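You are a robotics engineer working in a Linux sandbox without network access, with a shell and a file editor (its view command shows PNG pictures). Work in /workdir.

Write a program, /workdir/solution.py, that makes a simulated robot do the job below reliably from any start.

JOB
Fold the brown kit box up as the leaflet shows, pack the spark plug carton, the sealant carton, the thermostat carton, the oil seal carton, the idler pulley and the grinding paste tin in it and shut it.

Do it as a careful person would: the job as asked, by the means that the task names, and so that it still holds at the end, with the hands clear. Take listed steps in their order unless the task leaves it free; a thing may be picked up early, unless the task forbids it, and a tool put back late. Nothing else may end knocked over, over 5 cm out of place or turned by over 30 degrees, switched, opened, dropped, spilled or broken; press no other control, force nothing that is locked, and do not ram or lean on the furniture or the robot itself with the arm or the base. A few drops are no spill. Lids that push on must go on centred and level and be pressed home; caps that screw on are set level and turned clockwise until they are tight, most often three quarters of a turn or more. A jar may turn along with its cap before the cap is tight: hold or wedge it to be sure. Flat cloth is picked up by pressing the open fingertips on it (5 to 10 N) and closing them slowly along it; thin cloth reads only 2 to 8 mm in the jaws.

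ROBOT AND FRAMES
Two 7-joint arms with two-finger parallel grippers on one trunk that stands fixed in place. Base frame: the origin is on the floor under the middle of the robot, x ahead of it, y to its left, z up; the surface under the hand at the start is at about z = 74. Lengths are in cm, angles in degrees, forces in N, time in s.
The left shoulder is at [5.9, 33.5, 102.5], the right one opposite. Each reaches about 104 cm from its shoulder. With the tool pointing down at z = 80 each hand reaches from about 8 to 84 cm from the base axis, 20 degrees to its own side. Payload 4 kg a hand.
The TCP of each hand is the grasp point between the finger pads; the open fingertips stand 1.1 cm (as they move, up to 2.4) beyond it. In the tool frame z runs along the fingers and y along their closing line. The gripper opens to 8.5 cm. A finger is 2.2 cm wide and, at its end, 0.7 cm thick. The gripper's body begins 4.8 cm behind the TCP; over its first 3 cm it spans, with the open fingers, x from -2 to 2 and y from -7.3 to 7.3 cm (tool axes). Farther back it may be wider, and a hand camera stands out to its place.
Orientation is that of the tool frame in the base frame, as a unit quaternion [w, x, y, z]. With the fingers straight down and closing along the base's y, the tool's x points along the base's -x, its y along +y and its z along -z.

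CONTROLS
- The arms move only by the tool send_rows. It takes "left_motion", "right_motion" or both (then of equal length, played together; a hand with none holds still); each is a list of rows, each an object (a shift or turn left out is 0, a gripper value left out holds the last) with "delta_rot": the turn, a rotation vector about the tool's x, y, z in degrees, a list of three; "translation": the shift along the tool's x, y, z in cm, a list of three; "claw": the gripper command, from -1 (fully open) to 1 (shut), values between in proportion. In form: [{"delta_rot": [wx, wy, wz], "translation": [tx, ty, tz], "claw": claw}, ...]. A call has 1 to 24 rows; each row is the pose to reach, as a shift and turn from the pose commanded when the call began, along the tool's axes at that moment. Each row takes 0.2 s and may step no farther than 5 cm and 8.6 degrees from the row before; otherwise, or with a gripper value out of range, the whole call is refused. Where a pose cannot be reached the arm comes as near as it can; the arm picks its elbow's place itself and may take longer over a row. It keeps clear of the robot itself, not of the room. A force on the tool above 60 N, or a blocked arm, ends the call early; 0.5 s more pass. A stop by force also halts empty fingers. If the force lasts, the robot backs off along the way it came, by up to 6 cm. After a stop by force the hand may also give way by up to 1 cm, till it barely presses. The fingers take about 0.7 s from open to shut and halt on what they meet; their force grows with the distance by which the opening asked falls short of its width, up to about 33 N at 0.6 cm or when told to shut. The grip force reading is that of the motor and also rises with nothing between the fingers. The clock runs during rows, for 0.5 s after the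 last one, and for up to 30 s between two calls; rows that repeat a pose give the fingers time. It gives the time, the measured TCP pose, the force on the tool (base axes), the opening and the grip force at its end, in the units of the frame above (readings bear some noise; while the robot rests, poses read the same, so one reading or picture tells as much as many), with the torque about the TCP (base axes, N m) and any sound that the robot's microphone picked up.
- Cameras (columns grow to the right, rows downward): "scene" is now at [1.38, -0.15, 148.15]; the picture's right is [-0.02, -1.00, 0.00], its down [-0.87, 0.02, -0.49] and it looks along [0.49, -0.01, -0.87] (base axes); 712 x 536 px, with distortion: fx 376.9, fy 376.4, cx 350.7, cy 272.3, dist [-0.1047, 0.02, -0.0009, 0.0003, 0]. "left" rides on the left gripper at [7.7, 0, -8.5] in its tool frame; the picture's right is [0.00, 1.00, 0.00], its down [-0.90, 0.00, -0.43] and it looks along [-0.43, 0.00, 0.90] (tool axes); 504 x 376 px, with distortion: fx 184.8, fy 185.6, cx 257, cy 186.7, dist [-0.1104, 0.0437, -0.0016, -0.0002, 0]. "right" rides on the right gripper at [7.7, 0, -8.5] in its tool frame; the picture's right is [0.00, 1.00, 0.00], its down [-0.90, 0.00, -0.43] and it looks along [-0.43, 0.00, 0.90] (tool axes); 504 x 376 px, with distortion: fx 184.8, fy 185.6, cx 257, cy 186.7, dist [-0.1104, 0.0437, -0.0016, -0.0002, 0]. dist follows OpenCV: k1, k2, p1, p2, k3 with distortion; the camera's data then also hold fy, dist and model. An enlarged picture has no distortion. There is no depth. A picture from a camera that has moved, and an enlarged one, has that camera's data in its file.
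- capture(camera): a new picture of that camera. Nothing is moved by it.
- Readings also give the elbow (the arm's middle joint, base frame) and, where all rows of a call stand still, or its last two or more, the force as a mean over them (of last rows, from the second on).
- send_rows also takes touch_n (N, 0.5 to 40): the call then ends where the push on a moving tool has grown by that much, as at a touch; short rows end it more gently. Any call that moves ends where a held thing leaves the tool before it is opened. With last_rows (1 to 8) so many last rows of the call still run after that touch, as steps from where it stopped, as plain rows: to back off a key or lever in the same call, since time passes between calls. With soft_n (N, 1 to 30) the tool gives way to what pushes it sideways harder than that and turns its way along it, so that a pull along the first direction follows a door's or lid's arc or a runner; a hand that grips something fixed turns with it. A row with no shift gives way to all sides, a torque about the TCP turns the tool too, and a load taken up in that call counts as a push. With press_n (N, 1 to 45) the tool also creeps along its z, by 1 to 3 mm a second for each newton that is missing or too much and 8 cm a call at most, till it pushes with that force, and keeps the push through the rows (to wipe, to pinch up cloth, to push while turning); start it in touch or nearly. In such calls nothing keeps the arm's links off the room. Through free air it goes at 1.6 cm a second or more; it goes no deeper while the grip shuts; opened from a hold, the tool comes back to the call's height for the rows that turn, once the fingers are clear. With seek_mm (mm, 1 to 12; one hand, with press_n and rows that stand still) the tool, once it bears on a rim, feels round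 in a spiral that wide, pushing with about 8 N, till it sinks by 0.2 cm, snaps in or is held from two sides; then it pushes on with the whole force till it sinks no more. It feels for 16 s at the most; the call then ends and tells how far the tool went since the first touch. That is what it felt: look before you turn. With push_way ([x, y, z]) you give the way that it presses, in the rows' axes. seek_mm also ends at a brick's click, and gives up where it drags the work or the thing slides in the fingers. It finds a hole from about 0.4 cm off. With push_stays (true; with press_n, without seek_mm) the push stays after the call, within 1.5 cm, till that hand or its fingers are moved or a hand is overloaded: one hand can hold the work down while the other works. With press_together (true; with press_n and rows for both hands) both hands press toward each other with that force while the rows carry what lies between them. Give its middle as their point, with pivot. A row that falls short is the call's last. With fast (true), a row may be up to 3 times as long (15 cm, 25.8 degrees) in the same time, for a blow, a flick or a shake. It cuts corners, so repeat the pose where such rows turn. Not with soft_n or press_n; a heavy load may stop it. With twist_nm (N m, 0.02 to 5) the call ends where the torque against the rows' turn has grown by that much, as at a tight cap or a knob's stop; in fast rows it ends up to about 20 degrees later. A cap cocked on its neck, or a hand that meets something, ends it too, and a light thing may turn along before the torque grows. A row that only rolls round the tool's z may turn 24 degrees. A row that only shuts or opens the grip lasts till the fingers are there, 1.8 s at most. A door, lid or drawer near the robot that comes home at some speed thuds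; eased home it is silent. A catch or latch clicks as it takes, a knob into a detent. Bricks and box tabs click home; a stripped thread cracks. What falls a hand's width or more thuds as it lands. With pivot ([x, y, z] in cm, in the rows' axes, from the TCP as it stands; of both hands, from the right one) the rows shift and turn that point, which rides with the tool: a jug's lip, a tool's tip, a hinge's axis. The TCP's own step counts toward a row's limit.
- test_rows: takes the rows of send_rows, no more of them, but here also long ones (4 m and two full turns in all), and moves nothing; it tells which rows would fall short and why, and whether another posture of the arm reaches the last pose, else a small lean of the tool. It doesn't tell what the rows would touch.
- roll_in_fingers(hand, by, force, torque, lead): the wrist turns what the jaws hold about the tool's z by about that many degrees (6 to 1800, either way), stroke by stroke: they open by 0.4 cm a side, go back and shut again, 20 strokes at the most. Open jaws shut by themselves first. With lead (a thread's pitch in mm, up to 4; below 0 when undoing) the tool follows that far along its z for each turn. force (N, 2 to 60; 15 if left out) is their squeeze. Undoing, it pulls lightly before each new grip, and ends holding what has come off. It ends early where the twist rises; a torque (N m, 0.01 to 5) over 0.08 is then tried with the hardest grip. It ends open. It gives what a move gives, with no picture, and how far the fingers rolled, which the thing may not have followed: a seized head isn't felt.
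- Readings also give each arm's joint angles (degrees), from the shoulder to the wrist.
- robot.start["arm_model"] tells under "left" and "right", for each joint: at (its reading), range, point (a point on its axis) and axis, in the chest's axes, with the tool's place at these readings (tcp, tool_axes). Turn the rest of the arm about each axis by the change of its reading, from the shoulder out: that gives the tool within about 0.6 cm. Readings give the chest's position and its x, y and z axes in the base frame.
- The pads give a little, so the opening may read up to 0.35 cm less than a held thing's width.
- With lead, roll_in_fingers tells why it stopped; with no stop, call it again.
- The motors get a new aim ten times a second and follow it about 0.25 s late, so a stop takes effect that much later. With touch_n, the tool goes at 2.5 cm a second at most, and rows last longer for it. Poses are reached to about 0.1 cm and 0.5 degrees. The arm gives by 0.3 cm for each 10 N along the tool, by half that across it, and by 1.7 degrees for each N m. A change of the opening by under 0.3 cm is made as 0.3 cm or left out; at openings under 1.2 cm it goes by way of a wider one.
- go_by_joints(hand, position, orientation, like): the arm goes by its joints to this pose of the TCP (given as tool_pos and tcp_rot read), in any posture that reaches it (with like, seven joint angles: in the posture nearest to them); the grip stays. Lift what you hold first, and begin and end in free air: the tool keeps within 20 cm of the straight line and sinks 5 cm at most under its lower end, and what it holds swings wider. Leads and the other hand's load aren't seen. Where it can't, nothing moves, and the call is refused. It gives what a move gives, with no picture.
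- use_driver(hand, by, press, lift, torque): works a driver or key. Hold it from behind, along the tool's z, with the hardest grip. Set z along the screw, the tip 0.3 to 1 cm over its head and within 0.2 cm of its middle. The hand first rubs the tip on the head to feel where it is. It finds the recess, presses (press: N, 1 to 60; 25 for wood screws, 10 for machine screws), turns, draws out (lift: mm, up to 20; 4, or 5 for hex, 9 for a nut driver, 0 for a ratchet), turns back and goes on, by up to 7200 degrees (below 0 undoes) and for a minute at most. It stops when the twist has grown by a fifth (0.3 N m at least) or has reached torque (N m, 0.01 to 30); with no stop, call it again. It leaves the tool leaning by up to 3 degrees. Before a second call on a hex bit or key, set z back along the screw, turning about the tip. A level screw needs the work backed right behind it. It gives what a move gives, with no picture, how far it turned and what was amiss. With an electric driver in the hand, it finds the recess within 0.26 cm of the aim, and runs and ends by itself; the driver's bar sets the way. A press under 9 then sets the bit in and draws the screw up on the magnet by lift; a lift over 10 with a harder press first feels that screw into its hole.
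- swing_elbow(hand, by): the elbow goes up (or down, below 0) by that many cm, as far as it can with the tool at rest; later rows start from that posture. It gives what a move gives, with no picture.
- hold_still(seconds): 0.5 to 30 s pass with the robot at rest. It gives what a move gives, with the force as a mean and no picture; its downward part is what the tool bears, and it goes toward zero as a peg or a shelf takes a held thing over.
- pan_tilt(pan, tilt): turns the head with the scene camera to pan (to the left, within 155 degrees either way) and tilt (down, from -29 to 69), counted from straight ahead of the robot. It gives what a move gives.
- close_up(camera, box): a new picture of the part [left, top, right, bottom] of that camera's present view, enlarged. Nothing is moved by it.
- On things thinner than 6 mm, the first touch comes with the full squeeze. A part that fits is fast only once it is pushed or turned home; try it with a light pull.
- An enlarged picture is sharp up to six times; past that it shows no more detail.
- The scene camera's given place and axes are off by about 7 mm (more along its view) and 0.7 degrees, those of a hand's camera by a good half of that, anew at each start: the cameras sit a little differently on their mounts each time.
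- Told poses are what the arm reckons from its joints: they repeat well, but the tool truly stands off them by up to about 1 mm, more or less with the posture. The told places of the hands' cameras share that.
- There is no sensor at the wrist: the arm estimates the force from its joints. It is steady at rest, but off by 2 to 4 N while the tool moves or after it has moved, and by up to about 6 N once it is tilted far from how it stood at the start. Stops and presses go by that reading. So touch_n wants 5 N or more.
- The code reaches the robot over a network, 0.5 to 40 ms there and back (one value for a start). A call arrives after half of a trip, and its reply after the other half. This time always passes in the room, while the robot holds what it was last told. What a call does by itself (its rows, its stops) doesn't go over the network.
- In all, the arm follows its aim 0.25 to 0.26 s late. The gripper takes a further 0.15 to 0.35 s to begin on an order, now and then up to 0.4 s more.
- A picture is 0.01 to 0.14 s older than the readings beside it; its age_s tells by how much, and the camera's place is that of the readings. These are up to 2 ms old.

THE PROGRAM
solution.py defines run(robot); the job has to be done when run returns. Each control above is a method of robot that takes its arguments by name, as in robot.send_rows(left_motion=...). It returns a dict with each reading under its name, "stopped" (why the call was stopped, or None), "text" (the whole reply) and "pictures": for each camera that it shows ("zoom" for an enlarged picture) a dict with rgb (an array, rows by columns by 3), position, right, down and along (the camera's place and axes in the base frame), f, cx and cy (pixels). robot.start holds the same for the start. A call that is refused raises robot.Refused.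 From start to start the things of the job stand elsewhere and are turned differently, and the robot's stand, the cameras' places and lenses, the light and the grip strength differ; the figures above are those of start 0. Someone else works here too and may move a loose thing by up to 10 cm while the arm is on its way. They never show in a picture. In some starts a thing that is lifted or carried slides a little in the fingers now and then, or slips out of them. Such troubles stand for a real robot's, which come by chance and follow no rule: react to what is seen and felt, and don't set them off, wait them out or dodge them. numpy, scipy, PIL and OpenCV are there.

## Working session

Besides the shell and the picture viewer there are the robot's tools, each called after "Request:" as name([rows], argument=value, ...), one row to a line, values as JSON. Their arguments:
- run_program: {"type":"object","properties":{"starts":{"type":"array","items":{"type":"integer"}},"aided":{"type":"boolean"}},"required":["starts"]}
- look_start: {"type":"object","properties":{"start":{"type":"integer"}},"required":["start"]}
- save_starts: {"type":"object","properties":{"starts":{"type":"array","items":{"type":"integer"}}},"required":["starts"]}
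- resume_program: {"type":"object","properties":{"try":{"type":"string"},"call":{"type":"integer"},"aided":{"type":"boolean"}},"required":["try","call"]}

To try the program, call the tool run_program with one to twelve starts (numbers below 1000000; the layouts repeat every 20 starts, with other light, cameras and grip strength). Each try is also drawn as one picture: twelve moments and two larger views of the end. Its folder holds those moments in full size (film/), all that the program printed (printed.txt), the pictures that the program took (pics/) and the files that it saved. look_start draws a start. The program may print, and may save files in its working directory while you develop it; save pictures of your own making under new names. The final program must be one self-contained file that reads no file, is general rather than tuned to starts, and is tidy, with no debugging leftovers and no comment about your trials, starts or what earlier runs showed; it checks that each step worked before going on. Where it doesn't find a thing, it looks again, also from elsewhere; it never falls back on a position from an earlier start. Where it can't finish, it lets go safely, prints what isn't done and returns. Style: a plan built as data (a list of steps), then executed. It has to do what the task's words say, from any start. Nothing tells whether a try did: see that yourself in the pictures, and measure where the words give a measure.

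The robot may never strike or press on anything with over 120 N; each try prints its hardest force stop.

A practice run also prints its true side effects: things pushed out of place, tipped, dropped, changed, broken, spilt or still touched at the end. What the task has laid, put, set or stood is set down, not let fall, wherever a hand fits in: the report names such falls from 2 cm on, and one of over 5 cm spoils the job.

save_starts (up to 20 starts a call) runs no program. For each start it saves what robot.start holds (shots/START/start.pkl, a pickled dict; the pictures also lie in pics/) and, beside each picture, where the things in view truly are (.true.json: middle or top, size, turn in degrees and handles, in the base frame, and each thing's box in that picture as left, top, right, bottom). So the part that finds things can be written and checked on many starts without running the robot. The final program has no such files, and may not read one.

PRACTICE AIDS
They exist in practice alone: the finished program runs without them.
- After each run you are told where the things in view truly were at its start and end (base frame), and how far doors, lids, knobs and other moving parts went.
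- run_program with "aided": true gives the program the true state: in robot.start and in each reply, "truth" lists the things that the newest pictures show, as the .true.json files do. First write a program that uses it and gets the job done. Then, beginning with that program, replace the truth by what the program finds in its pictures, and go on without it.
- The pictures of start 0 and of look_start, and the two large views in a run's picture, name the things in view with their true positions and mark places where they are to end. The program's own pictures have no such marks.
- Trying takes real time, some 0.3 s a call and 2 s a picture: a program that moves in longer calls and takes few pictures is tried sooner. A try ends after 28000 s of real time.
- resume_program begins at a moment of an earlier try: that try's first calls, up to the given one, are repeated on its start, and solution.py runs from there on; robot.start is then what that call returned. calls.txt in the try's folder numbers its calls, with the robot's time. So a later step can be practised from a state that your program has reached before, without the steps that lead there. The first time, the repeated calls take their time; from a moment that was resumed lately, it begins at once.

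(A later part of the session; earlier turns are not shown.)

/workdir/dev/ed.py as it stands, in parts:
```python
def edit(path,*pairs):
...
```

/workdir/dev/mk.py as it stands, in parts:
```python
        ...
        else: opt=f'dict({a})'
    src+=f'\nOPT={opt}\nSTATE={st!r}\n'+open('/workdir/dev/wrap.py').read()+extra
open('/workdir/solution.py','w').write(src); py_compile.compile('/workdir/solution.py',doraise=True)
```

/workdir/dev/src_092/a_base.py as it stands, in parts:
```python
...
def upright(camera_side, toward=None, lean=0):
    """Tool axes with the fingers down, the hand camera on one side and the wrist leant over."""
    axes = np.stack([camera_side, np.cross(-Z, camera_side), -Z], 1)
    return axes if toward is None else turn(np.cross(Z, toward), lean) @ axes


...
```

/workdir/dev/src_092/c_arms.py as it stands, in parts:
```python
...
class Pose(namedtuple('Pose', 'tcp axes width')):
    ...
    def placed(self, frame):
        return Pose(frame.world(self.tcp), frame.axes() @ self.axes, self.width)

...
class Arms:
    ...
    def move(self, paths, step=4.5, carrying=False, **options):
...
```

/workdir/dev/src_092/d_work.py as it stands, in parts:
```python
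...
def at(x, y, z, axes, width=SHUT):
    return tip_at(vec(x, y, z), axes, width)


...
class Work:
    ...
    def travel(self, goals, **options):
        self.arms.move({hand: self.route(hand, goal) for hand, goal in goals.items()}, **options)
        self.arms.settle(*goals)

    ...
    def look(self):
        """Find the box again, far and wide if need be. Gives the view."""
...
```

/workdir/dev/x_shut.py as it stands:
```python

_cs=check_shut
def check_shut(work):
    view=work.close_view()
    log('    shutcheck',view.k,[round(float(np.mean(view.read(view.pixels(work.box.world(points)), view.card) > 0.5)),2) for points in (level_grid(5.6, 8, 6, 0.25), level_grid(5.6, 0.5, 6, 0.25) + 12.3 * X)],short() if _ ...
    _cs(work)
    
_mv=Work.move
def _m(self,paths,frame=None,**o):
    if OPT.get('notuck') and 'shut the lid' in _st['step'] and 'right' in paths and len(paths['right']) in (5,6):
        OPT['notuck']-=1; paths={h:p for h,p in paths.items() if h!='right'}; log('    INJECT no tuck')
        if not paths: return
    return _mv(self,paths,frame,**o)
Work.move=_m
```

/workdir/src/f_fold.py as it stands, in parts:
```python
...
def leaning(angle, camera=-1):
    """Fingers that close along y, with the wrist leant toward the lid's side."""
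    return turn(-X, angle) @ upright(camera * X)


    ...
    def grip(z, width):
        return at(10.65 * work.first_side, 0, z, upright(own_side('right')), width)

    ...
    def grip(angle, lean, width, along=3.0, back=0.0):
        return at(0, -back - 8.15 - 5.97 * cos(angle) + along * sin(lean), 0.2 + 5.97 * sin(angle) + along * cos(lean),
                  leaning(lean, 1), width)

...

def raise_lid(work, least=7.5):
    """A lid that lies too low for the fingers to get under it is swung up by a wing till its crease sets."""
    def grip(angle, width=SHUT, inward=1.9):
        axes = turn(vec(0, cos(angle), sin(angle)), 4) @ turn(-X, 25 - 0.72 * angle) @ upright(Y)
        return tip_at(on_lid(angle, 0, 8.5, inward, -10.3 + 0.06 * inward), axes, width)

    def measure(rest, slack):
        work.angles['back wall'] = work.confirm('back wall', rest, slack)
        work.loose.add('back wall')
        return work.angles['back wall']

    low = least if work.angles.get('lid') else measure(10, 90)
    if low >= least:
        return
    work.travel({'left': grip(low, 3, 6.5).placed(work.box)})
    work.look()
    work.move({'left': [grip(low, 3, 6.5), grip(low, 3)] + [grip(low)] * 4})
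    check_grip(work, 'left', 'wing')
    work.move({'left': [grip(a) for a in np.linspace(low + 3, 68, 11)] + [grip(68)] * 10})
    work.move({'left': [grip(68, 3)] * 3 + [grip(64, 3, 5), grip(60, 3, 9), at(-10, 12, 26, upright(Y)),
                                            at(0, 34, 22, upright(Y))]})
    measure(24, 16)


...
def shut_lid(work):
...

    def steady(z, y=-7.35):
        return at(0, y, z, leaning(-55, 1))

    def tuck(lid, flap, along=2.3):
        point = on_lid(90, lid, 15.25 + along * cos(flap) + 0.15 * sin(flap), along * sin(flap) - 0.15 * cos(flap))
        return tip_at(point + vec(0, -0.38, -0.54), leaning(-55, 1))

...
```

Request:
resume_program(try="096_start313", call=329, aided=true)

```text
start 313: the program ran to its end; ended at 814 s after 101 calls; force stops 0; side effects: none; picture: runs/097_start313/film.png
truly, at the start (base frame, cm): brown kit box middle [54.2, -9.8, 74.1], turned -16.0 degrees; spark plug carton middle [33.9, 20.4, 75.2], turned 150.0 degrees; brown kit box inside top [54.3, -9.6, 74.3], turned -16.0 degrees; sealant carton middle [70.5, 26.9, 75.1], turned -173.0 degrees; thermostat carton middle [46.5, -51.8, 75.4], turned -62.0 degrees; oil seal carton middle [46.7, -33.0, 74.9], turned -148.0 degrees; idler pulley middle [60.9, -54.7, 75.2], turned -82.0 degrees; grinding paste tin middle [47.0, 29.8, 75.2], turned 78.0 degrees; brown kit box left back ear middle [44.3, 4.2, 74.1], turned to 0.0 degrees (shut 90.0, open 0.0); brown kit box left lid wing middle [48.2, 14.2, 74.1], turned to 0.0 degrees (shut 90.0, open 0.0); brown kit box inner wall middle [49.7, -25.9, 74.1], turned to -0.0 degrees (shut 90.0, open 0.0); brown kit box left side middle [41.4, -6.2, 74.1], turned to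 0.0 degrees (shut 90.0, open 0.0); brown kit box back wall middle [57.1, 0.7, 74.1], turned to -0.0 degrees (shut 90.0, open 0.0); brown kit box wall top middle [50.5, -23.1, 74.1], turned to -0.0 degrees (shut 90.0, open 0.0); brown kit box lid middle [59.9, 10.6, 74.1], turned to 0.0 degrees (shut 90.0, open 0.0); brown kit box front wall middle [51.3, -20.2, 74.1], turned to -0.0 degrees (shut 90.0, open 0.0)
truly, at the end (base frame, cm): brown kit box middle [67.5, -20.7, 74.1], turned 41.0 degrees; spark plug carton middle [60.8, -22.9, 75.5], turned 132.0 degrees; brown kit box inside top [67.4, -20.6, 74.3], turned 41.0 degrees; sealant carton middle [66.4, -14.6, 75.4], turned -139.0 degrees; thermostat carton middle [71.4, -15.9, 75.7], turned 39.0 degrees; oil seal carton middle [75.3, -20.1, 75.2], turned -51.0 degrees; idler pulley middle [65.6, -28.0, 75.5], turned -27.0 degrees; grinding paste tin middle [67.6, -21.6, 75.5], turned -126.0 degrees; brown kit box lid flap middle [48.4, 1.6, 78.7], turned to 64.2 degrees (shut 90.0, open 0.0); brown kit box right lid wing middle [61.5, 2.0, 77.8], turned to 91.4 degrees (shut 90.0, open 0.0); brown kit box wall top middle [72.6, -26.7, 79.5], turned to 84.0 degrees (shut 90.0, open 0.0); brown kit box lid middle [53.8, -4.7, 75.7], turned to -1.1 degrees (shut 90.0, open 0.0); brown kit box front wall middle [72.8, -26.9, 76.8], turned to 89.5 degrees (shut 90.0, open 0.0); brown kit box inner wall middle [72.4, -26.4, 76.9], turned to 95.2 degrees (shut 90.0, open 0.0); brown kit box left side middle [59.4, -27.7, 76.8], turned to 88.9 degrees (shut 90.0, open 0.0); brown kit box left lid wing middle [45.6, -11.6, 77.7], turned to 75.7 degrees (shut 90.0, open 0.0)
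truly, parts that move: brown kit box left back ear turns from 90 (shut) to 0 (open) degrees: 0 at the start, -77 to 158.4 on the way, 86.8 at the end; brown kit box left lid wing turns from 90 (shut) to 0 (open) degrees: 0 at the start, 0 to 160.5 on the way, 75.7 at the end; brown kit box inner wall turns from 90 (shut) to 0 (open) degrees: -0 at the start, -0 to 133.2 on the way, 95.2 at the end; brown kit box left side turns from 90 (shut) to 0 (open) degrees: 0 at the start, 0 to 160.7 on the way, 88.9 at the end; brown kit box back wall turns from 90 (shut) to 0 (open) degrees: -0 at the start, -0.2 to 87.9 on the way, 32.2 at the end; brown kit box wall top turns from 90 (shut) to 0 (open) degrees: -0 at the start, -1.4 to 84.4 on the way, 84 at the end; brown kit box lid turns from 90 (shut) to 0 (open) degrees: 0 at the start, -6.9 to 0.1 on the way, -1.1 at the end; brown kit box front wall turns from 90 (shut) to 0 (open) degrees: -0 at the start, -0.2 to 90.5 on the way, 89.5 at the end
see that the lid can be got under: the back wall stands at 5 degrees
see that the lid can be got under: the back wall stands at 5 degrees
see that the lid can be got under: the back wall stands at 4 degrees
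see that the lid can be got under: the back wall stands at 4 degrees
see that the lid can be got under: the back wall stands at 5 degrees
see that the lid can be got under: the back wall stands at 6 degrees
clearing the hands: the right hand cannot get to [ 82.5 -38.2  89.3]
Not done: see that the lid can be got under
```

```bash
cd /workdir; head -70 runs/097_start313/log.txt
```

```text
#26 see that the lid can be got under call 329 t=669
    330 670s FW=90 wt=84 iw=95 flap=64 nwing=90 nfe=90 fwing=92 |l tip[ 0.1 34.1 14.5] F[ 2.  1. -1.] w6.08 |r tip[  0.1 -23.   15.3] F[-1.  0.  0.] w8.50 
    look 1 agree 0.73 moved [ 0.02 -0.01  0.06] err [-0.04  0.05  0.01]
    hinge 1 back wall true 2.4 seen 2.0 | FW=90 wt=84 iw=95 flap=64 nwing=90 nfe=90 fwing=92
    333 673s FW=90 wt=84 iw=95 bw=2 flap=64 nwing=90 nbe=87 |l tip[-10.   21.7   7.2] F[ 1. -1.  0.] w3.01 
    look 3 agree 1.00 moved [ 0.02 -0.01 -0.12] err [-0.02  0.04 -0.13]
    335 676s FW=90 wt=84 bw=3 flap=64 nwing=94 nbe=87 fwing=92 |l tip[-10.2  21.9   2.5] F[-0.  2. -2.] w0.31 
    336 681s FW=90 wt=84 iw=95 bw=50 lid=-4 flap=64 nwing=91 nbe=87 |l tip[-10.1  11.6  13.5] F[ 1.  3. -4.] w0.31 
    337 684s FW=90 wt=84 iw=95 flap=64 nw=89 nfe=90 fw=89 ffe=90 |l tip[ 0.1 34.  22. ] F[ 0.  2. -1.] w0.00 
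    338 686s FW=90 wt=84 iw=95 flap=64 nfe=90 fwing=92 ffe=90 |l tip[-0. 34. 14.] F[ 1.  1. -1.] w0.00 |r tip[  0.  -23.   15.3] F[-1.  1. -0.] w8.50 
    look 6 agree 0.63 moved [ 0.76 -3.18  2.54] err [-0.06 -0.04  0.29]
    hinge 6 back wall true 49.5 seen 5.0 | FW=90 wt=84 iw=95 flap=64 nfe=90 fwing=92 ffe=90
!! see that the lid can be got under: the back wall stands at 5 degrees
    344 690s FW=90 wt=84 iw=95 flap=64 nfe=90 fwing=92 ffe=90 |l tip[ 0.9 37.2 14. ] F[ 1.  1. -2.] w0.00 
    345 691s FW=90 wt=84 iw=95 flap=64 nfe=90 fwing=92 ffe=90 |r tip[ -1.5 -19.7  15.3] F[-1.  1. -0.] w8.50 
    346 693s FW=90 wt=84 iw=95 flap=64 nwing=91 nfe=90 fwing=92 |l tip[ 0.  34.  13.8] F[ 1.  3. -2.] w0.00 |r tip[ -0.1 -23.   15.4] F[-1. -0.  1.] w8.50 
    347 695s FW=90 wt=84 iw=95 flap=64 nwing=91 nfe=90 fwing=92 |l tip[ 0.  34.  14.1] F[-1.  4. -2.] w0.00 |r tip[  0.  -23.   15.4] F[-1. -0.  1.] w8.50 
    look 8 agree 0.65 moved [-0.02  0.03  0.39] err [-0.08 -0.01  0.68]
    hinge 8 back wall true 49.5 seen 5.0 | FW=90 wt=84 iw=95 flap=64 nwing=91 nfe=90 fwing=92
    350 698s FW=90 wt=84 iw=95 bw=5 flap=64 nwing=91 nbe=87 |l tip[-9.9 21.3  7.8] F[-0.  2. -1.] w3.01 
    look 10 agree 0.98 moved [ 0.01 -0.02 -0.26] err [-0.07 -0.03  0.34]
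    352 701s FW=90 wt=84 bw=6 lid=-2 flap=64 nwing=94 nbe=87 fwing=92 |l tip[-10.1  21.8   3.3] F[ 1. -0. -3.] w0.28 
    353 706s FW=90 wt=84 iw=95 bw=49 lid=-4 flap=64 nwing=92 nbe=87 |l tip[-10.1  11.7  13.6] F[ 0.  4. -6.] w0.31 
    354 710s FW=90 wt=84 iw=95 flap=64 nw=89 nfe=90 fw=89 ffe=90 |l tip[ 0.1 34.  21.9] F[ 1.  1. -2.] w0.00 
    355 711s FW=90 wt=84 iw=95 flap=64 nfe=90 fwing=92 ffe=90 |l tip[-0.  34.1 14. ] F[ 1.  1. -1.] w0.00 |r tip[ -0.  -23.   15.4] F[-0.  1.  0.] w8.50 
    look 13 agree 0.64 moved [ 0.91 -2.92  2.72] err [-0.06  0.04  0.18]
    hinge 13 back wall true 48.9 seen 5.0 | FW=90 wt=84 iw=95 flap=64 nfe=90 fwing=92 ffe=90
!! see that the lid can be got under: the back wall stands at 5 degrees
    361 715s FW=90 wt=84 iw=95 flap=64 nfe=90 fwing=92 ffe=90 |l tip[ 1. 37. 14.] F[ 1.  1. -1.] w0.00 
    362 716s FW=90 wt=84 iw=95 flap=64 nfe=90 fwing=92 ffe=90 |r tip[ -1.7 -19.9  15.3] F[-0.  1.  0.] w8.50 
    363 718s FW=90 wt=84 iw=95 flap=64 nwing=91 fwing=92 ffe=90 |l tip[ 0.1 34.  14.1] F[ 0.  1. -3.] w0.00 |r tip[  0.1 -22.9  15.3] F[-1.  1. -0.] w8.50 
    364 720s FW=90 wt=84 iw=95 flap=64 nwing=91 nfe=90 fwing=92 |l tip[ 0.1 34.  14. ] F[ 0.  1. -3.] w0.00 |r tip[ -0.1 -23.1  15.4] F[-1.  1.  1.] w8.50 
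    look 15 agree 0.65 moved [-0.01  0.01  0.33] err [-0.07  0.06  0.51]
    hinge 15 back wall true 48.9 seen 5.0 | FW=90 wt=84 iw=95 flap=64 nwing=91 nfe=90 fwing=92
    367 723s FW=90 wt=84 iw=95 bw=5 flap=64 nwing=91 nbe=87 |l tip[-10.   21.3   7.8] F[ 1.  1. -0.] w3.01 
    look 17 agree 0.99 moved [ 0.01 -0.01 -0.22] err [-0.07  0.05  0.23]
    369 726s FW=90 wt=84 bw=6 lid=-2 flap=64 nwing=94 nbe=87 fwing=92 |l tip[-10.1  21.7   3.3] F[-0. -0. -2.] w0.28 
    370 730s FW=90 wt=84 iw=95 bw=50 lid=-4 flap=64 nwing=92 nbe=87 |l tip[-10.1  11.6  13.6] F[ 2.  3. -4.] w0.31 
    371 734s FW=90 wt=84 iw=95 flap=64 nw=89 nfe=90 fw=89 ffe=90 |l tip[ 0. 34. 22.] F[ 1.  1. -1.] w0.00 
    372 736s FW=90 wt=84 iw=95 flap=64 nfe=90 fwing=92 ffe=90 |l tip[-0. 34. 14.] F[-0.  2. -2.] w0.00 |r tip[ -0.  -23.   15.3] F[-1.  0.  0.] w8.50 
    look 20 agree 0.65 moved [ 0.97 -2.94  2.6 ] err [-0.1   0.01 -0.03]
    hinge 20 back wall true 49.5 seen 3.5 | FW=90 wt=84 iw=95 flap=64 nfe=90 fwing=92 ffe=90
!! see that the lid can be got under: the back wall stands at 4 degrees
    378 740s FW=90 wt=84 iw=95 flap=64 nfe=90 fwing=92 ffe=90 |l tip[ 1. 37. 14.] F[-0.  2. -2.] w0.00 
    379 741s FW=90 wt=84 iw=95 flap=64 nfe=90 fwing=92 ffe=90 |r tip[ -1.6 -19.9  15.3] F[-1.  0.  0.] w8.50 
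    380 742s FW=90 wt=84 iw=95 flap=64 nwing=91 nfe=90 fwing=92 |l tip[ 0.1 34.  14. ] F[-0.  3.  0.] w0.00 |r tip[  0.  -23.   15.3] F[-1.  1.  1.] w8.50 
    381 743s FW=90 wt=84 iw=95 flap=64 nwing=91 nfe=90 fwing=92 |l tip[-0. 34. 14.] F[-0.  5. -1.] w0.00 |r tip[ -0.  -23.   15.4] F[-1.  0.  1.] w8.50 
    look 22 agree 0.66 moved [-0.02  0.01  0.35] err [-0.12  0.01  0.31]
    hinge 22 back wall true 49.5 seen 5.0 | FW=90 wt=84 iw=95 flap=64 nwing=91 nfe=90 fwing=92
    384 746s FW=90 wt=84 iw=95 bw=5 flap=64 nwing=91 nbe=87 |l tip[-9.9 21.4  7.8] F[ 0.  2. -2.] w3.01 
    look 24 agree 0.97 moved [ 0.01  0.   -0.23] err [-0.11  0.02  0.06]
    386 749s FW=90 wt=84 bw=6 lid=-2 flap=64 nwing=94 nbe=87 fwing=92 |l tip[-10.2  21.7   3.2] F[ 2.  1. -4.] w0.28 
    387 754s FW=90 wt=84 iw=95 bw=49 lid=-4 flap=64 nwing=92 nbe=87 |l tip[-10.1  11.7  13.6] F[ 1.  5. -5.] w0.31 
    388 758s FW=90 wt=84 iw=95 flap=64 nw=89 nfe=90 fw=89 ffe=90 |l tip[ 0.  33.9 22. ] F[-0.  2. -1.] w0.00 
    389 761s FW=90 wt=84 iw=95 flap=64 nfe=90 fwing=92 ffe=90 |l tip[-0.  34.  13.9] F[-0.  4. -1.] w0.00 |r tip[ -0.  -23.   15.4] F[-1. -0.  1.] w8.50 
    look 27 agree 0.64 moved [ 1.11 -2.99  2.47] err [-0.1   0.02 -0.12]
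    hinge 27 back wall true 49.0 seen 3.5 | FW=90 wt=84 iw=95 flap=64 nfe=90 fwing=92 ffe=90
!! see that the lid can be got under: the back wall stands at 4 degrees
    395 764s FW=90 wt=84 iw=95 flap=64 nfe=90 fwing=92 ffe=90 |l tip[ 1.  37.2 13.9] F[-0.  4. -1.] w0.00 
    396 766s FW=90 wt=84 iw=95 flap=64 nfe=90 fwing=92 ffe=90 |r tip[ -1.5 -19.8  15.4] F[-1. -0.  1.] w8.50 
    397 767s FW=90 wt=84 iw=95 flap=64 nwing=91 nfe=90 fwing=92 |l tip[ 0. 34. 14.] F[-0.  2.  0.] w0.00 |r tip[  0.  -23.   15.3] F[-1. -0. -0.] w8.50 
    398 768s FW=90 wt=84 iw=95 flap=64 nwing=91 nfe=90 fwing=92 |l tip[ 0. 34. 14.] F[ 0.  2. -0.] w0.00 |r tip[  0.  -23.   15.4] F[-1.  0. -0.] w8.50 
    look 29 agree 0.65 moved [-0.01 -0.01  0.41] err [-0.12  0.02  0.29]
    hinge 29 back wall true 49.0 seen 5.0 | FW=90 wt=84 iw=95 flap=64 nwing=91 nfe=90 fwing=92
    401 771s FW=90 wt=84 iw=95 bw=6 flap=64 nwing=91 nbe=87 |l tip[-10.   21.3   7.8] F[-2.  1. -1.] w3.01 
    look 31 agree 0.95 moved [ 0.01  0.01 -0.27] err [-0.11  0.03  0.1 ]
    403 774s FW=90 wt=84 bw=6 lid=-2 flap=64 nwing=94 nbe=87 fwing=92 |l tip[-10.1  21.8   3.3] F[ 0.  4. -2.] w0.28 
    404 779s FW=90 wt=84 bw=44 lid=-4 flap=64 nwing=80 nfe=90 nbe=87 |l tip[-10.1  11.6  13.7] F[-1.  2. -4.] w0.31 
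    405 783s FW=90 wt=84 iw=95 flap=64 nw=89 nfe=90 fwing=91 ffe=90 |l tip[ 0.1 34.  22. ] F[ 1.  2. -1.] w0.00 
    406 784s FW=90 wt=84 iw=95 flap=64 nfe=90 fwing=91 ffe=90 |l tip[ 0.1 34.  14. ] F[ 3.  1. -2.] w0.00 |r tip[  0.  -22.9  15.3] F[-1. -0.  1.] w8.50 
```

View /workdir/runs/097_start313/film.png

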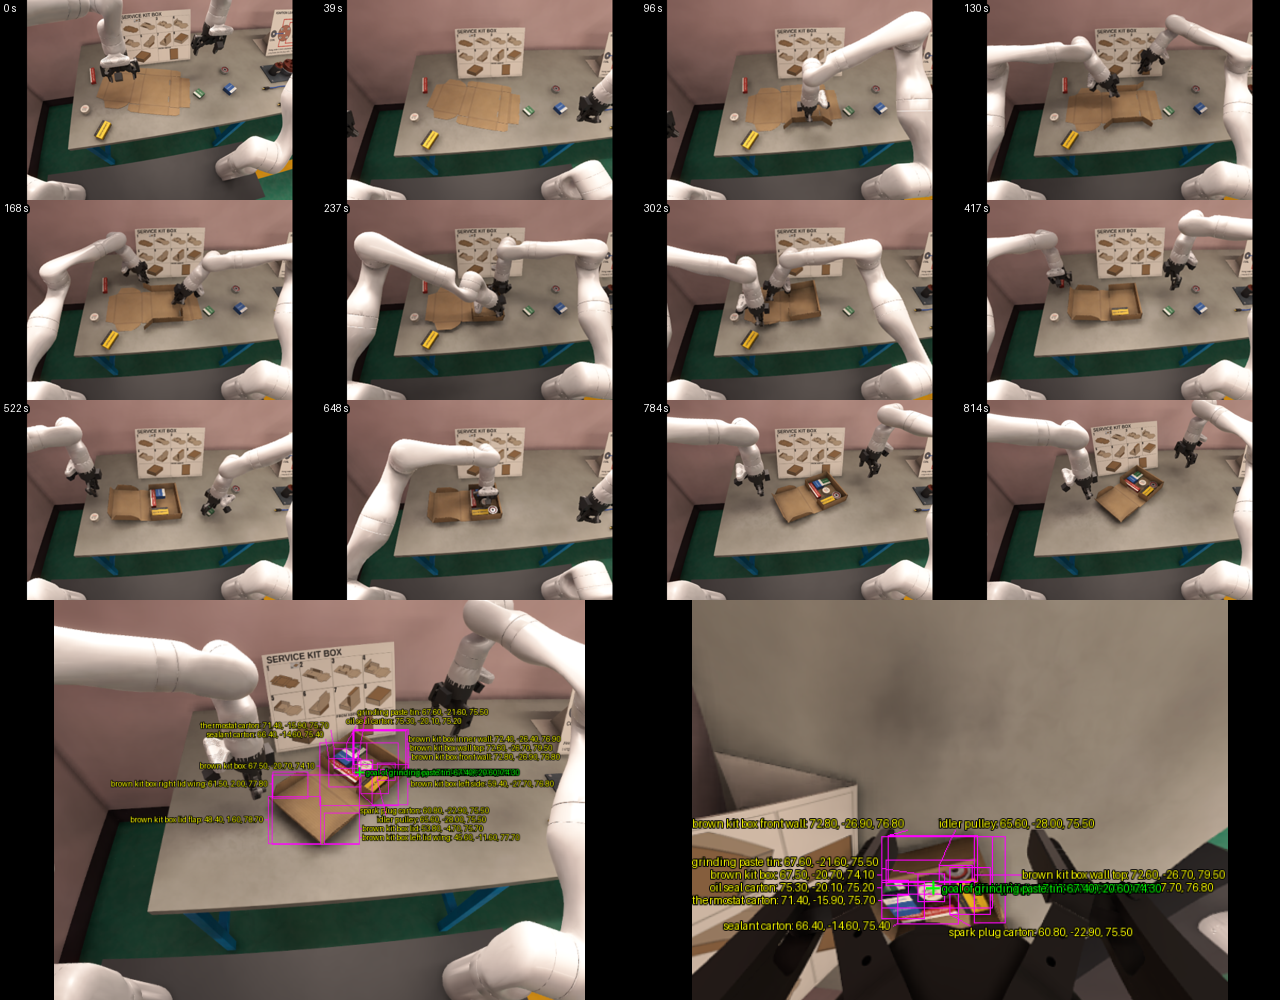

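```bash
cd /workdir; cat > /tmp/e1.py <<'EOF'
import sys; sys.path.insert(0,'/workdir/dev')
from ed import edit
edit('src/f_fold.py',
('''    def steady(z, y=-7.35):
        return at(0, y, z, leaning(-55, 1))

''',''),
('def raise_lid(work, least=7.5):','''def steady(z, y=-7.35):
    """The right hand over the front wall's top, which it presses to keep the tray in place."""
    return at(0, y, z, leaning(-55, 1))


def raise_lid(work, least=7.5):'''),
('''    work.travel({'left': grip(low, 3, 6.5).placed(work.box)})
    work.look()
    work.move({'left': [grip(low, 3, 6.5), grip(low, 3)] + [grip(low)] * 4})
''','''    work.travel({'left': grip(low, 3, 6.5).placed(work.box), 'right': steady(9).placed(work.box)})
    work.look()
    work.move({'left': [grip(low, 3, 6.5), grip(low, 3)] + [grip(low)] * 4,
               'right': [steady(z) for z in (9, 7, 6, 5.1)]})
'''))
EOF
python3 /tmp/e1.py
python3 dev/mk.py "save=1,verbose=['shut','got under']" runs/096_start313/state26.pkl dev/x_shut.py
```

```text
resume at call 329
```

Request:
resume_program(try="096_start313", call=329, aided=true)

```text
start 313: the program ran to its end; ended at 728 s after 31 calls; force stops 0; side effects: none; picture: runs/098_start313/film.png
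truly, at the start (base frame, cm): brown kit box middle [54.2, -9.8, 74.1], turned -16.0 degrees; spark plug carton middle [33.9, 20.4, 75.2], turned 150.0 degrees; brown kit box inside top [54.3, -9.6, 74.3], turned -16.0 degrees; sealant carton middle [70.5, 26.9, 75.1], turned -173.0 degrees; thermostat carton middle [46.5, -51.8, 75.4], turned -62.0 degrees; oil seal carton middle [46.7, -33.0, 74.9], turned -148.0 degrees; idler pulley middle [60.9, -54.7, 75.2], turned -82.0 degrees; grinding paste tin middle [47.0, 29.8, 75.2], turned 78.0 degrees; brown kit box left back ear middle [44.3, 4.2, 74.1], turned to 0.0 degrees (shut 90.0, open 0.0); brown kit box left lid wing middle [48.2, 14.2, 74.1], turned to 0.0 degrees (shut 90.0, open 0.0); brown kit box inner wall middle [49.7, -25.9, 74.1], turned to -0.0 degrees (shut 90.0, open 0.0); brown kit box left side middle [41.4, -6.2, 74.1], turned to 0.0 degrees (shut 90.0, open 0.0); brown kit box back wall middle [57.1, 0.7, 74.1], turned to -0.0 degrees (shut 90.0, open 0.0); brown kit box wall top middle [50.5, -23.1, 74.1], turned to -0.0 degrees (shut 90.0, open 0.0); brown kit box lid middle [59.9, 10.6, 74.1], turned to 0.0 degrees (shut 90.0, open 0.0); brown kit box front wall middle [51.3, -20.2, 74.1], turned to -0.0 degrees (shut 90.0, open 0.0)
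truly, at the end (base frame, cm): brown kit box middle [54.2, -8.5, 74.1], turned 2.0 degrees; brown kit box wall top middle [54.5, -16.4, 79.5], turned to 84.1 degrees (shut 90.0, open 0.0); brown kit box front wall middle [54.5, -16.7, 76.8], turned to 89.5 degrees (shut 90.0, open 0.0); brown kit box inner wall middle [54.5, -16.0, 76.9], turned to 95.1 degrees (shut 90.0, open 0.0); brown kit box lid flap middle [54.5, -15.6, 77.0], turned to 86.6 degrees (shut 90.0, open 0.0); brown kit box left front ear middle [46.8, -16.7, 76.8], turned to 89.6 degrees (shut 90.0, open 0.0); brown kit box lid middle [54.2, -7.8, 79.3], turned to 93.2 degrees (shut 90.0, open 0.0); brown kit box left lid wing middle [44.0, -8.5, 77.3], turned to 90.2 degrees (shut 90.0, open 0.0); brown kit box right lid wing middle [64.4, -7.8, 77.3], turned to 91.0 degrees (shut 90.0, open 0.0); brown kit box left side middle [43.6, -8.9, 76.8], turned to 89.4 degrees (shut 90.0, open 0.0); brown kit box right side middle [64.9, -8.2, 76.8], turned to 89.4 degrees (shut 90.0, open 0.0); brown kit box back wall middle [54.0, -0.3, 76.8], turned to 87.7 degrees (shut 90.0, open 0.0); brown kit box left back ear middle [46.2, -1.0, 76.8], turned to 89.7 degrees (shut 90.0, open 0.0); leaflet middle [84.6, -15.3, 87.3], turned -91.0 degrees
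truly, parts that move: brown kit box left back ear turns from 90 (shut) to 0 (open) degrees: 0 at the start, 0 to 89.7 on the way, 89.7 at the end; brown kit box left lid wing turns from 90 (shut) to 0 (open) degrees: 0 at the start, 0 to 93.9 on the way, 90.2 at the end; brown kit box inner wall turns from 90 (shut) to 0 (open) degrees: -0 at the start, -0 to 95.1 on the way, 95.1 at the end; brown kit box left side turns from 90 (shut) to 0 (open) degrees: 0 at the start, 0 to 89.4 on the way, 89.4 at the end; brown kit box back wall turns from 90 (shut) to 0 (open) degrees: -0 at the start, -0 to 87.7 on the way, 87.7 at the end; brown kit box wall top turns from 90 (shut) to 0 (open) degrees: -0 at the start, -0 to 84.1 on the way, 84.1 at the end; brown kit box lid turns from 90 (shut) to 0 (open) degrees: 0 at the start, -9.8 to 93.2 on the way, 93.2 at the end; brown kit box front wall turns from 90 (shut) to 0 (open) degrees: -0 at the start, -0 to 89.8 on the way, 89.5 at the end
```

```bash
cd /workdir; head -60 $(ls -d runs/* | tail -1)/log.txt
```

```text
#26 see that the lid can be got under call 329 t=669
    330 670s FW=90 wt=84 iw=95 bw=2 flap=64 nwing=90 fwing=92 |l tip[ 0.  34.1 14.5] F[1. 2. 1.] w6.08 |r tip[  0.1 -23.   15.3] F[-1.  0.  0.] w8.50 
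    look 1 agree 0.73 moved [ 0.01 -0.01  0.06] err [-0.04  0.05 -0.01]
    hinge 1 back wall true 2.4 seen 2.0 | FW=90 wt=84 iw=95 bw=2 flap=64 nwing=90 fwing=92
    333 676s FW=90 wt=84 iw=95 flap=64 nw=89 nwing=90 fw=89 |l tip[-10.   21.7   7.1] F[ 0.  1. -3.] w3.01 |r tip[ 0.  -7.3  9. ] F[-0.  2.  2.] w0.00 
    look 3 agree 0.99 moved [ 0.01 -0.   -0.11] err [-0.03  0.05 -0.14]
    335 678s FW=90 wt=84 iw=95 flap=64 nw=89 nwing=94 fw=89 |l tip[-10.1  21.9   2.6] F[ 0.  2. -3.] w0.31 |r tip[ 0.  -7.3  5.9] F[-3.  3. 16.] w0.00 
    336 683s FW=90 wt=84 iw=95 lid=-10 flap=64 nw=89 nwing=93 nbe=88 |l tip[-10.3  11.8  13.6] F[-1.  6. -4.] w0.28 
    337 687s FW=90 wt=84 iw=95 flap=64 nw=89 nbe=88 fw=89 fbe=88 |l tip[ 0.2 34.  22. ] F[-0.  1. -1.] w0.00 
    338 692s FW=90 wt=84 iw=95 bw=10 flap=64 nwing=91 fwing=92 |l tip[ 0.1 34.  14. ] F[ 1.  1. -2.] w0.00 |r tip[  0. -23.  14.] F[-1.  1. -1.] w0.00 
    look 4 agree 0.64 moved [-0.1  -0.08  0.98] err [-0.04 -0.03  0.09]
    hinge 4 back wall true 10.5 seen 9.5 | FW=90 wt=84 iw=95 flap=64 nwing=91 nfe=90 fwing=92
#27 shut the lid call 340 t=692
    341 697s FW=90 wt=84 iw=95 flap=64 nw=89 nfe=90 fw=89 |l tip[-0.  34.1 10. ] F[-2. -0. -3.] w0.00 |r tip[ 0.  -7.4  9. ] F[-0.  3.  2.] w0.00 
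    look 6 agree 0.99 moved [0.   0.05 0.04] err [-0.03  0.02  0.2 ]
    343 699s FW=90 wt=84 iw=95 flap=64 nw=89 nfe=90 fw=89 |l tip[-0.1 31.   0.8] F[-0.  0. -2.] w0.00 |r tip[-0.1 -7.3  5.9] F[-2.  4. 12.] w0.00 
    344 701s FW=90 wt=84 iw=95 flap=74 nwing=91 nfe=90 fwing=92 |l tip[ 0.  27.3  0.9] F[ 1.  1. -2.] w0.00 
    345 703s FW=90 wt=84 iw=95 lid=3 flap=65 nwing=91 nfe=90 fwing=92 |l tip[-0.  21.9 12.8] F[ 2.  1. -3.] w0.00 
    346 706s FW=90 wt=84 iw=95 lid=44 flap=65 nwing=91 nfe=90 fwing=92 |l tip[ 0.1  0.4 13.4] F[ 0.  2. -2.] w0.00 
    347 708s FW=90 wt=84 iw=95 lid=44 flap=65 nwing=91 nfe=90 fwing=92 |r tip[ -0.  -14.    7.1] F[-1.  2.  2.] w0.00 
    348 709s FW=90 wt=84 iw=95 lid=66 flap=65 nwing=91 nfe=90 fwing=92 |l tip[ 0.  -1.9 10. ] F[-1.  1. -2.] w0.00 
    349 711s FW=90 wt=84 iw=95 lid=71 flap=101 nwing=91 nfe=90 fwing=92 |r tip[-0.  -6.5  8.1] F[-1. -0.  1.] w0.00 
    350 712s FW=90 wt=84 iw=95 lid=80 flap=102 nwing=91 nfe=90 fwing=92 |l tip[ 0.1 -2.5  8.1] F[-0.  4.  1.] w0.00 |r tip[-0.1 -6.8  6.1] F[0. 1. 2.] w0.00 
    351 714s FW=90 wt=84 iw=95 bw=87 lid=81 flap=93 nwing=90 fwing=92 |r tip[ -0.  -15.    9.1] F[-1.  4.  2.] w0.00 
    352 718s FW=90 wt=84 iw=95 bw=88 lid=93 flap=87 nwing=90 nfe=90 |l tip[ 0.  -2.8  5.5] F[ 0.  3. -0.] w0.00 
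    353 719s FW=90 wt=84 iw=95 lid=93 flap=87 nwing=90 nfe=90 fwing=91 |l tip[ 0.1 -2.8 13.5] F[-1.  1. -3.] w0.00 
    354 723s FW=90 wt=84 iw=95 lid=93 flap=87 nwing=90 nfe=90 fwing=91 |l tip[ 0.  16.6 24.3] F[-1.  3. -1.] w0.00 |r tip[ -0.  -19.1  11.5] F[0. 1. 1.] w0.00 
    355 726s FW=90 wt=84 iw=95 lid=93 flap=87 nwing=90 nfe=90 fwing=91 |l tip[ 0.1 34.1 14. ] F[1. 2. 1.] w0.00 |r tip[ -0.  -23.   14.1] F[-0. -1.  0.] w0.00 
    shutcheck 7 [1.0, 0.0] FW=90 wt=84 iw=95 lid=93 flap=87 nw=89 nwing=90 fwing=91
    358 728s FW=90 wt=84 iw=95 lid=93 flap=87 nw=89 nwing=90 fwing=91 |l tip[-0. 34. 14.] F[ 2.  2. -1.] w0.00 |r tip[ -0. -23.  14.] F[-1. -0.  0.] w0.00 
    look 9 agree 0.88 moved [-0.02  0.02 -0.  ] err [-0.05  0.03  0.13]
    hinge 9 lid true 93.2 seen 90.5 | FW=90 wt=84 iw=95 lid=93 flap=87 nwing=90 nfe=90 fwing=91
END 727.6 FW=90 wt=84 iw=95 lid=93 flap=87 nwing=90 nfe=90 fwing=91
```

```bash
cd /workdir; cat > /tmp/e1.py <<'EOF'
import sys; sys.path.insert(0,'/workdir/dev')
from ed import edit
edit('src/f_fold.py',
('''    work.move({'left': [grip(a) for a in np.linspace(low + 3, 68, 11)] + [grip(68)] * 10})
    work.move({'left': [grip(68, 3)] * 3 + [grip(64, 3, 5), grip(60, 3, 9), at(-10, 12, 26, upright(Y)),
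                                            at(0, 34, 22, upright(Y))]})
    measure(24, 16)
''','''    work.move({'left': [grip(a) for a in np.linspace(low + 3, 78, 12)] + [grip(78)] * 12})
    work.move({'left': [grip(78, 3)] * 3 + [grip(72, 3, 5), grip(66, 3, 9), at(-10, 12, 26, upright(Y)),
                                            at(0, 34, 22, upright(Y))]})
    measure(27, 19.5)
'''))
EOF
python3 /tmp/e1.py
python3 dev/mk.py "save=1,verbose=['shut','got under'],notuck=2" runs/096_start313/state26.pkl dev/x_shut.py
```

```text
resume at call 329
```

Request:
resume_program(try="096_start313", call=329, aided=true)

```text
start 313: the program ran to its end; ended at 896 s after 120 calls; force stops 0; side effects: none; picture: runs/099_start313/film.png
truly, at the start (base frame, cm): brown kit box middle [54.2, -9.8, 74.1], turned -16.0 degrees; spark plug carton middle [33.9, 20.4, 75.2], turned 150.0 degrees; brown kit box inside top [54.3, -9.6, 74.3], turned -16.0 degrees; sealant carton middle [70.5, 26.9, 75.1], turned -173.0 degrees; thermostat carton middle [46.5, -51.8, 75.4], turned -62.0 degrees; oil seal carton middle [46.7, -33.0, 74.9], turned -148.0 degrees; idler pulley middle [60.9, -54.7, 75.2], turned -82.0 degrees; grinding paste tin middle [47.0, 29.8, 75.2], turned 78.0 degrees; brown kit box left back ear middle [44.3, 4.2, 74.1], turned to 0.0 degrees (shut 90.0, open 0.0); brown kit box left lid wing middle [48.2, 14.2, 74.1], turned to 0.0 degrees (shut 90.0, open 0.0); brown kit box inner wall middle [49.7, -25.9, 74.1], turned to -0.0 degrees (shut 90.0, open 0.0); brown kit box left side middle [41.4, -6.2, 74.1], turned to 0.0 degrees (shut 90.0, open 0.0); brown kit box back wall middle [57.1, 0.7, 74.1], turned to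 -0.0 degrees (shut 90.0, open 0.0); brown kit box wall top middle [50.5, -23.1, 74.1], turned to -0.0 degrees (shut 90.0, open 0.0); brown kit box lid middle [59.9, 10.6, 74.1], turned to 0.0 degrees (shut 90.0, open 0.0); brown kit box front wall middle [51.3, -20.2, 74.1], turned to -0.0 degrees (shut 90.0, open 0.0)
truly, at the end (base frame, cm): brown kit box middle [47.4, -49.3, 74.1], turned -31.0 degrees; spark plug carton middle [43.0, -44.0, 75.5], turned 57.0 degrees; brown kit box inside top [47.5, -49.2, 74.3], turned -31.0 degrees; sealant carton middle [52.9, -46.7, 75.4], turned 149.0 degrees; thermostat carton middle [53.2, -51.6, 75.7], turned -31.0 degrees; oil seal carton middle [50.7, -56.2, 75.2], turned -122.0 degrees; idler pulley middle [39.7, -50.2, 75.5], turned -98.0 degrees; grinding paste tin middle [46.8, -49.5, 75.5], turned 163.0 degrees; brown kit box wall top middle [43.4, -56.1, 79.5], turned to 82.7 degrees (shut 90.0, open 0.0); short boot middle [43.8, -75.2, 74.9], turned -180.0 degrees; short boot middle [31.8, -78.7, 74.9], turned 0.0 degrees; brown kit box front wall middle [43.2, -56.4, 76.8], turned to 89.5 degrees (shut 90.0, open 0.0); brown kit box inner wall middle [43.6, -55.8, 76.9], turned to 96.5 degrees (shut 90.0, open 0.0); short boot middle [36.1, -84.7, 74.9], turned -180.0 degrees; leaflet middle [84.6, -15.3, 87.3], turned -91.0 degrees; brown kit box lid middle [52.7, -40.5, 85.8], turned to 49.5 degrees (shut 90.0, open 0.0)
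truly, parts that move: brown kit box left back ear turns from 90 (shut) to 0 (open) degrees: 0 at the start, 0 to 99.5 on the way, 87.5 at the end; brown kit box left lid wing turns from 90 (shut) to 0 (open) degrees: 0 at the start, 0 to 93.7 on the way, 87.9 at the end; brown kit box inner wall turns from 90 (shut) to 0 (open) degrees: -0 at the start, -0 to 96.5 on the way, 96.5 at the end; brown kit box left side turns from 90 (shut) to 0 (open) degrees: 0 at the start, 0 to 89.3 on the way, 89.2 at the end; brown kit box back wall turns from 90 (shut) to 0 (open) degrees: -0 at the start, -0 to 90.5 on the way, 49.8 at the end; brown kit box wall top turns from 90 (shut) to 0 (open) degrees: -0 at the start, -0 to 84.1 on the way, 82.7 at the end; brown kit box lid turns from 90 (shut) to 0 (open) degrees: 0 at the start, -9.2 to 87 on the way, 49.5 at the end; brown kit box front wall turns from 90 (shut) to 0 (open) degrees: -0 at the start, -0 to 90.6 on the way, 89.5 at the end
shut the lid: the lid stands open
shut the lid: the lid stands open
shut the lid: the lid stands open
shut the lid: the lid stands open
shut the lid: stopped in row 12 (left hand): the arm was blocked (hand on something outside); the commanded pose is now the measured one
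shut the lid: the left hand cannot get to [ 48.8 -46.7  89.2]
Not done: shut the lid
```

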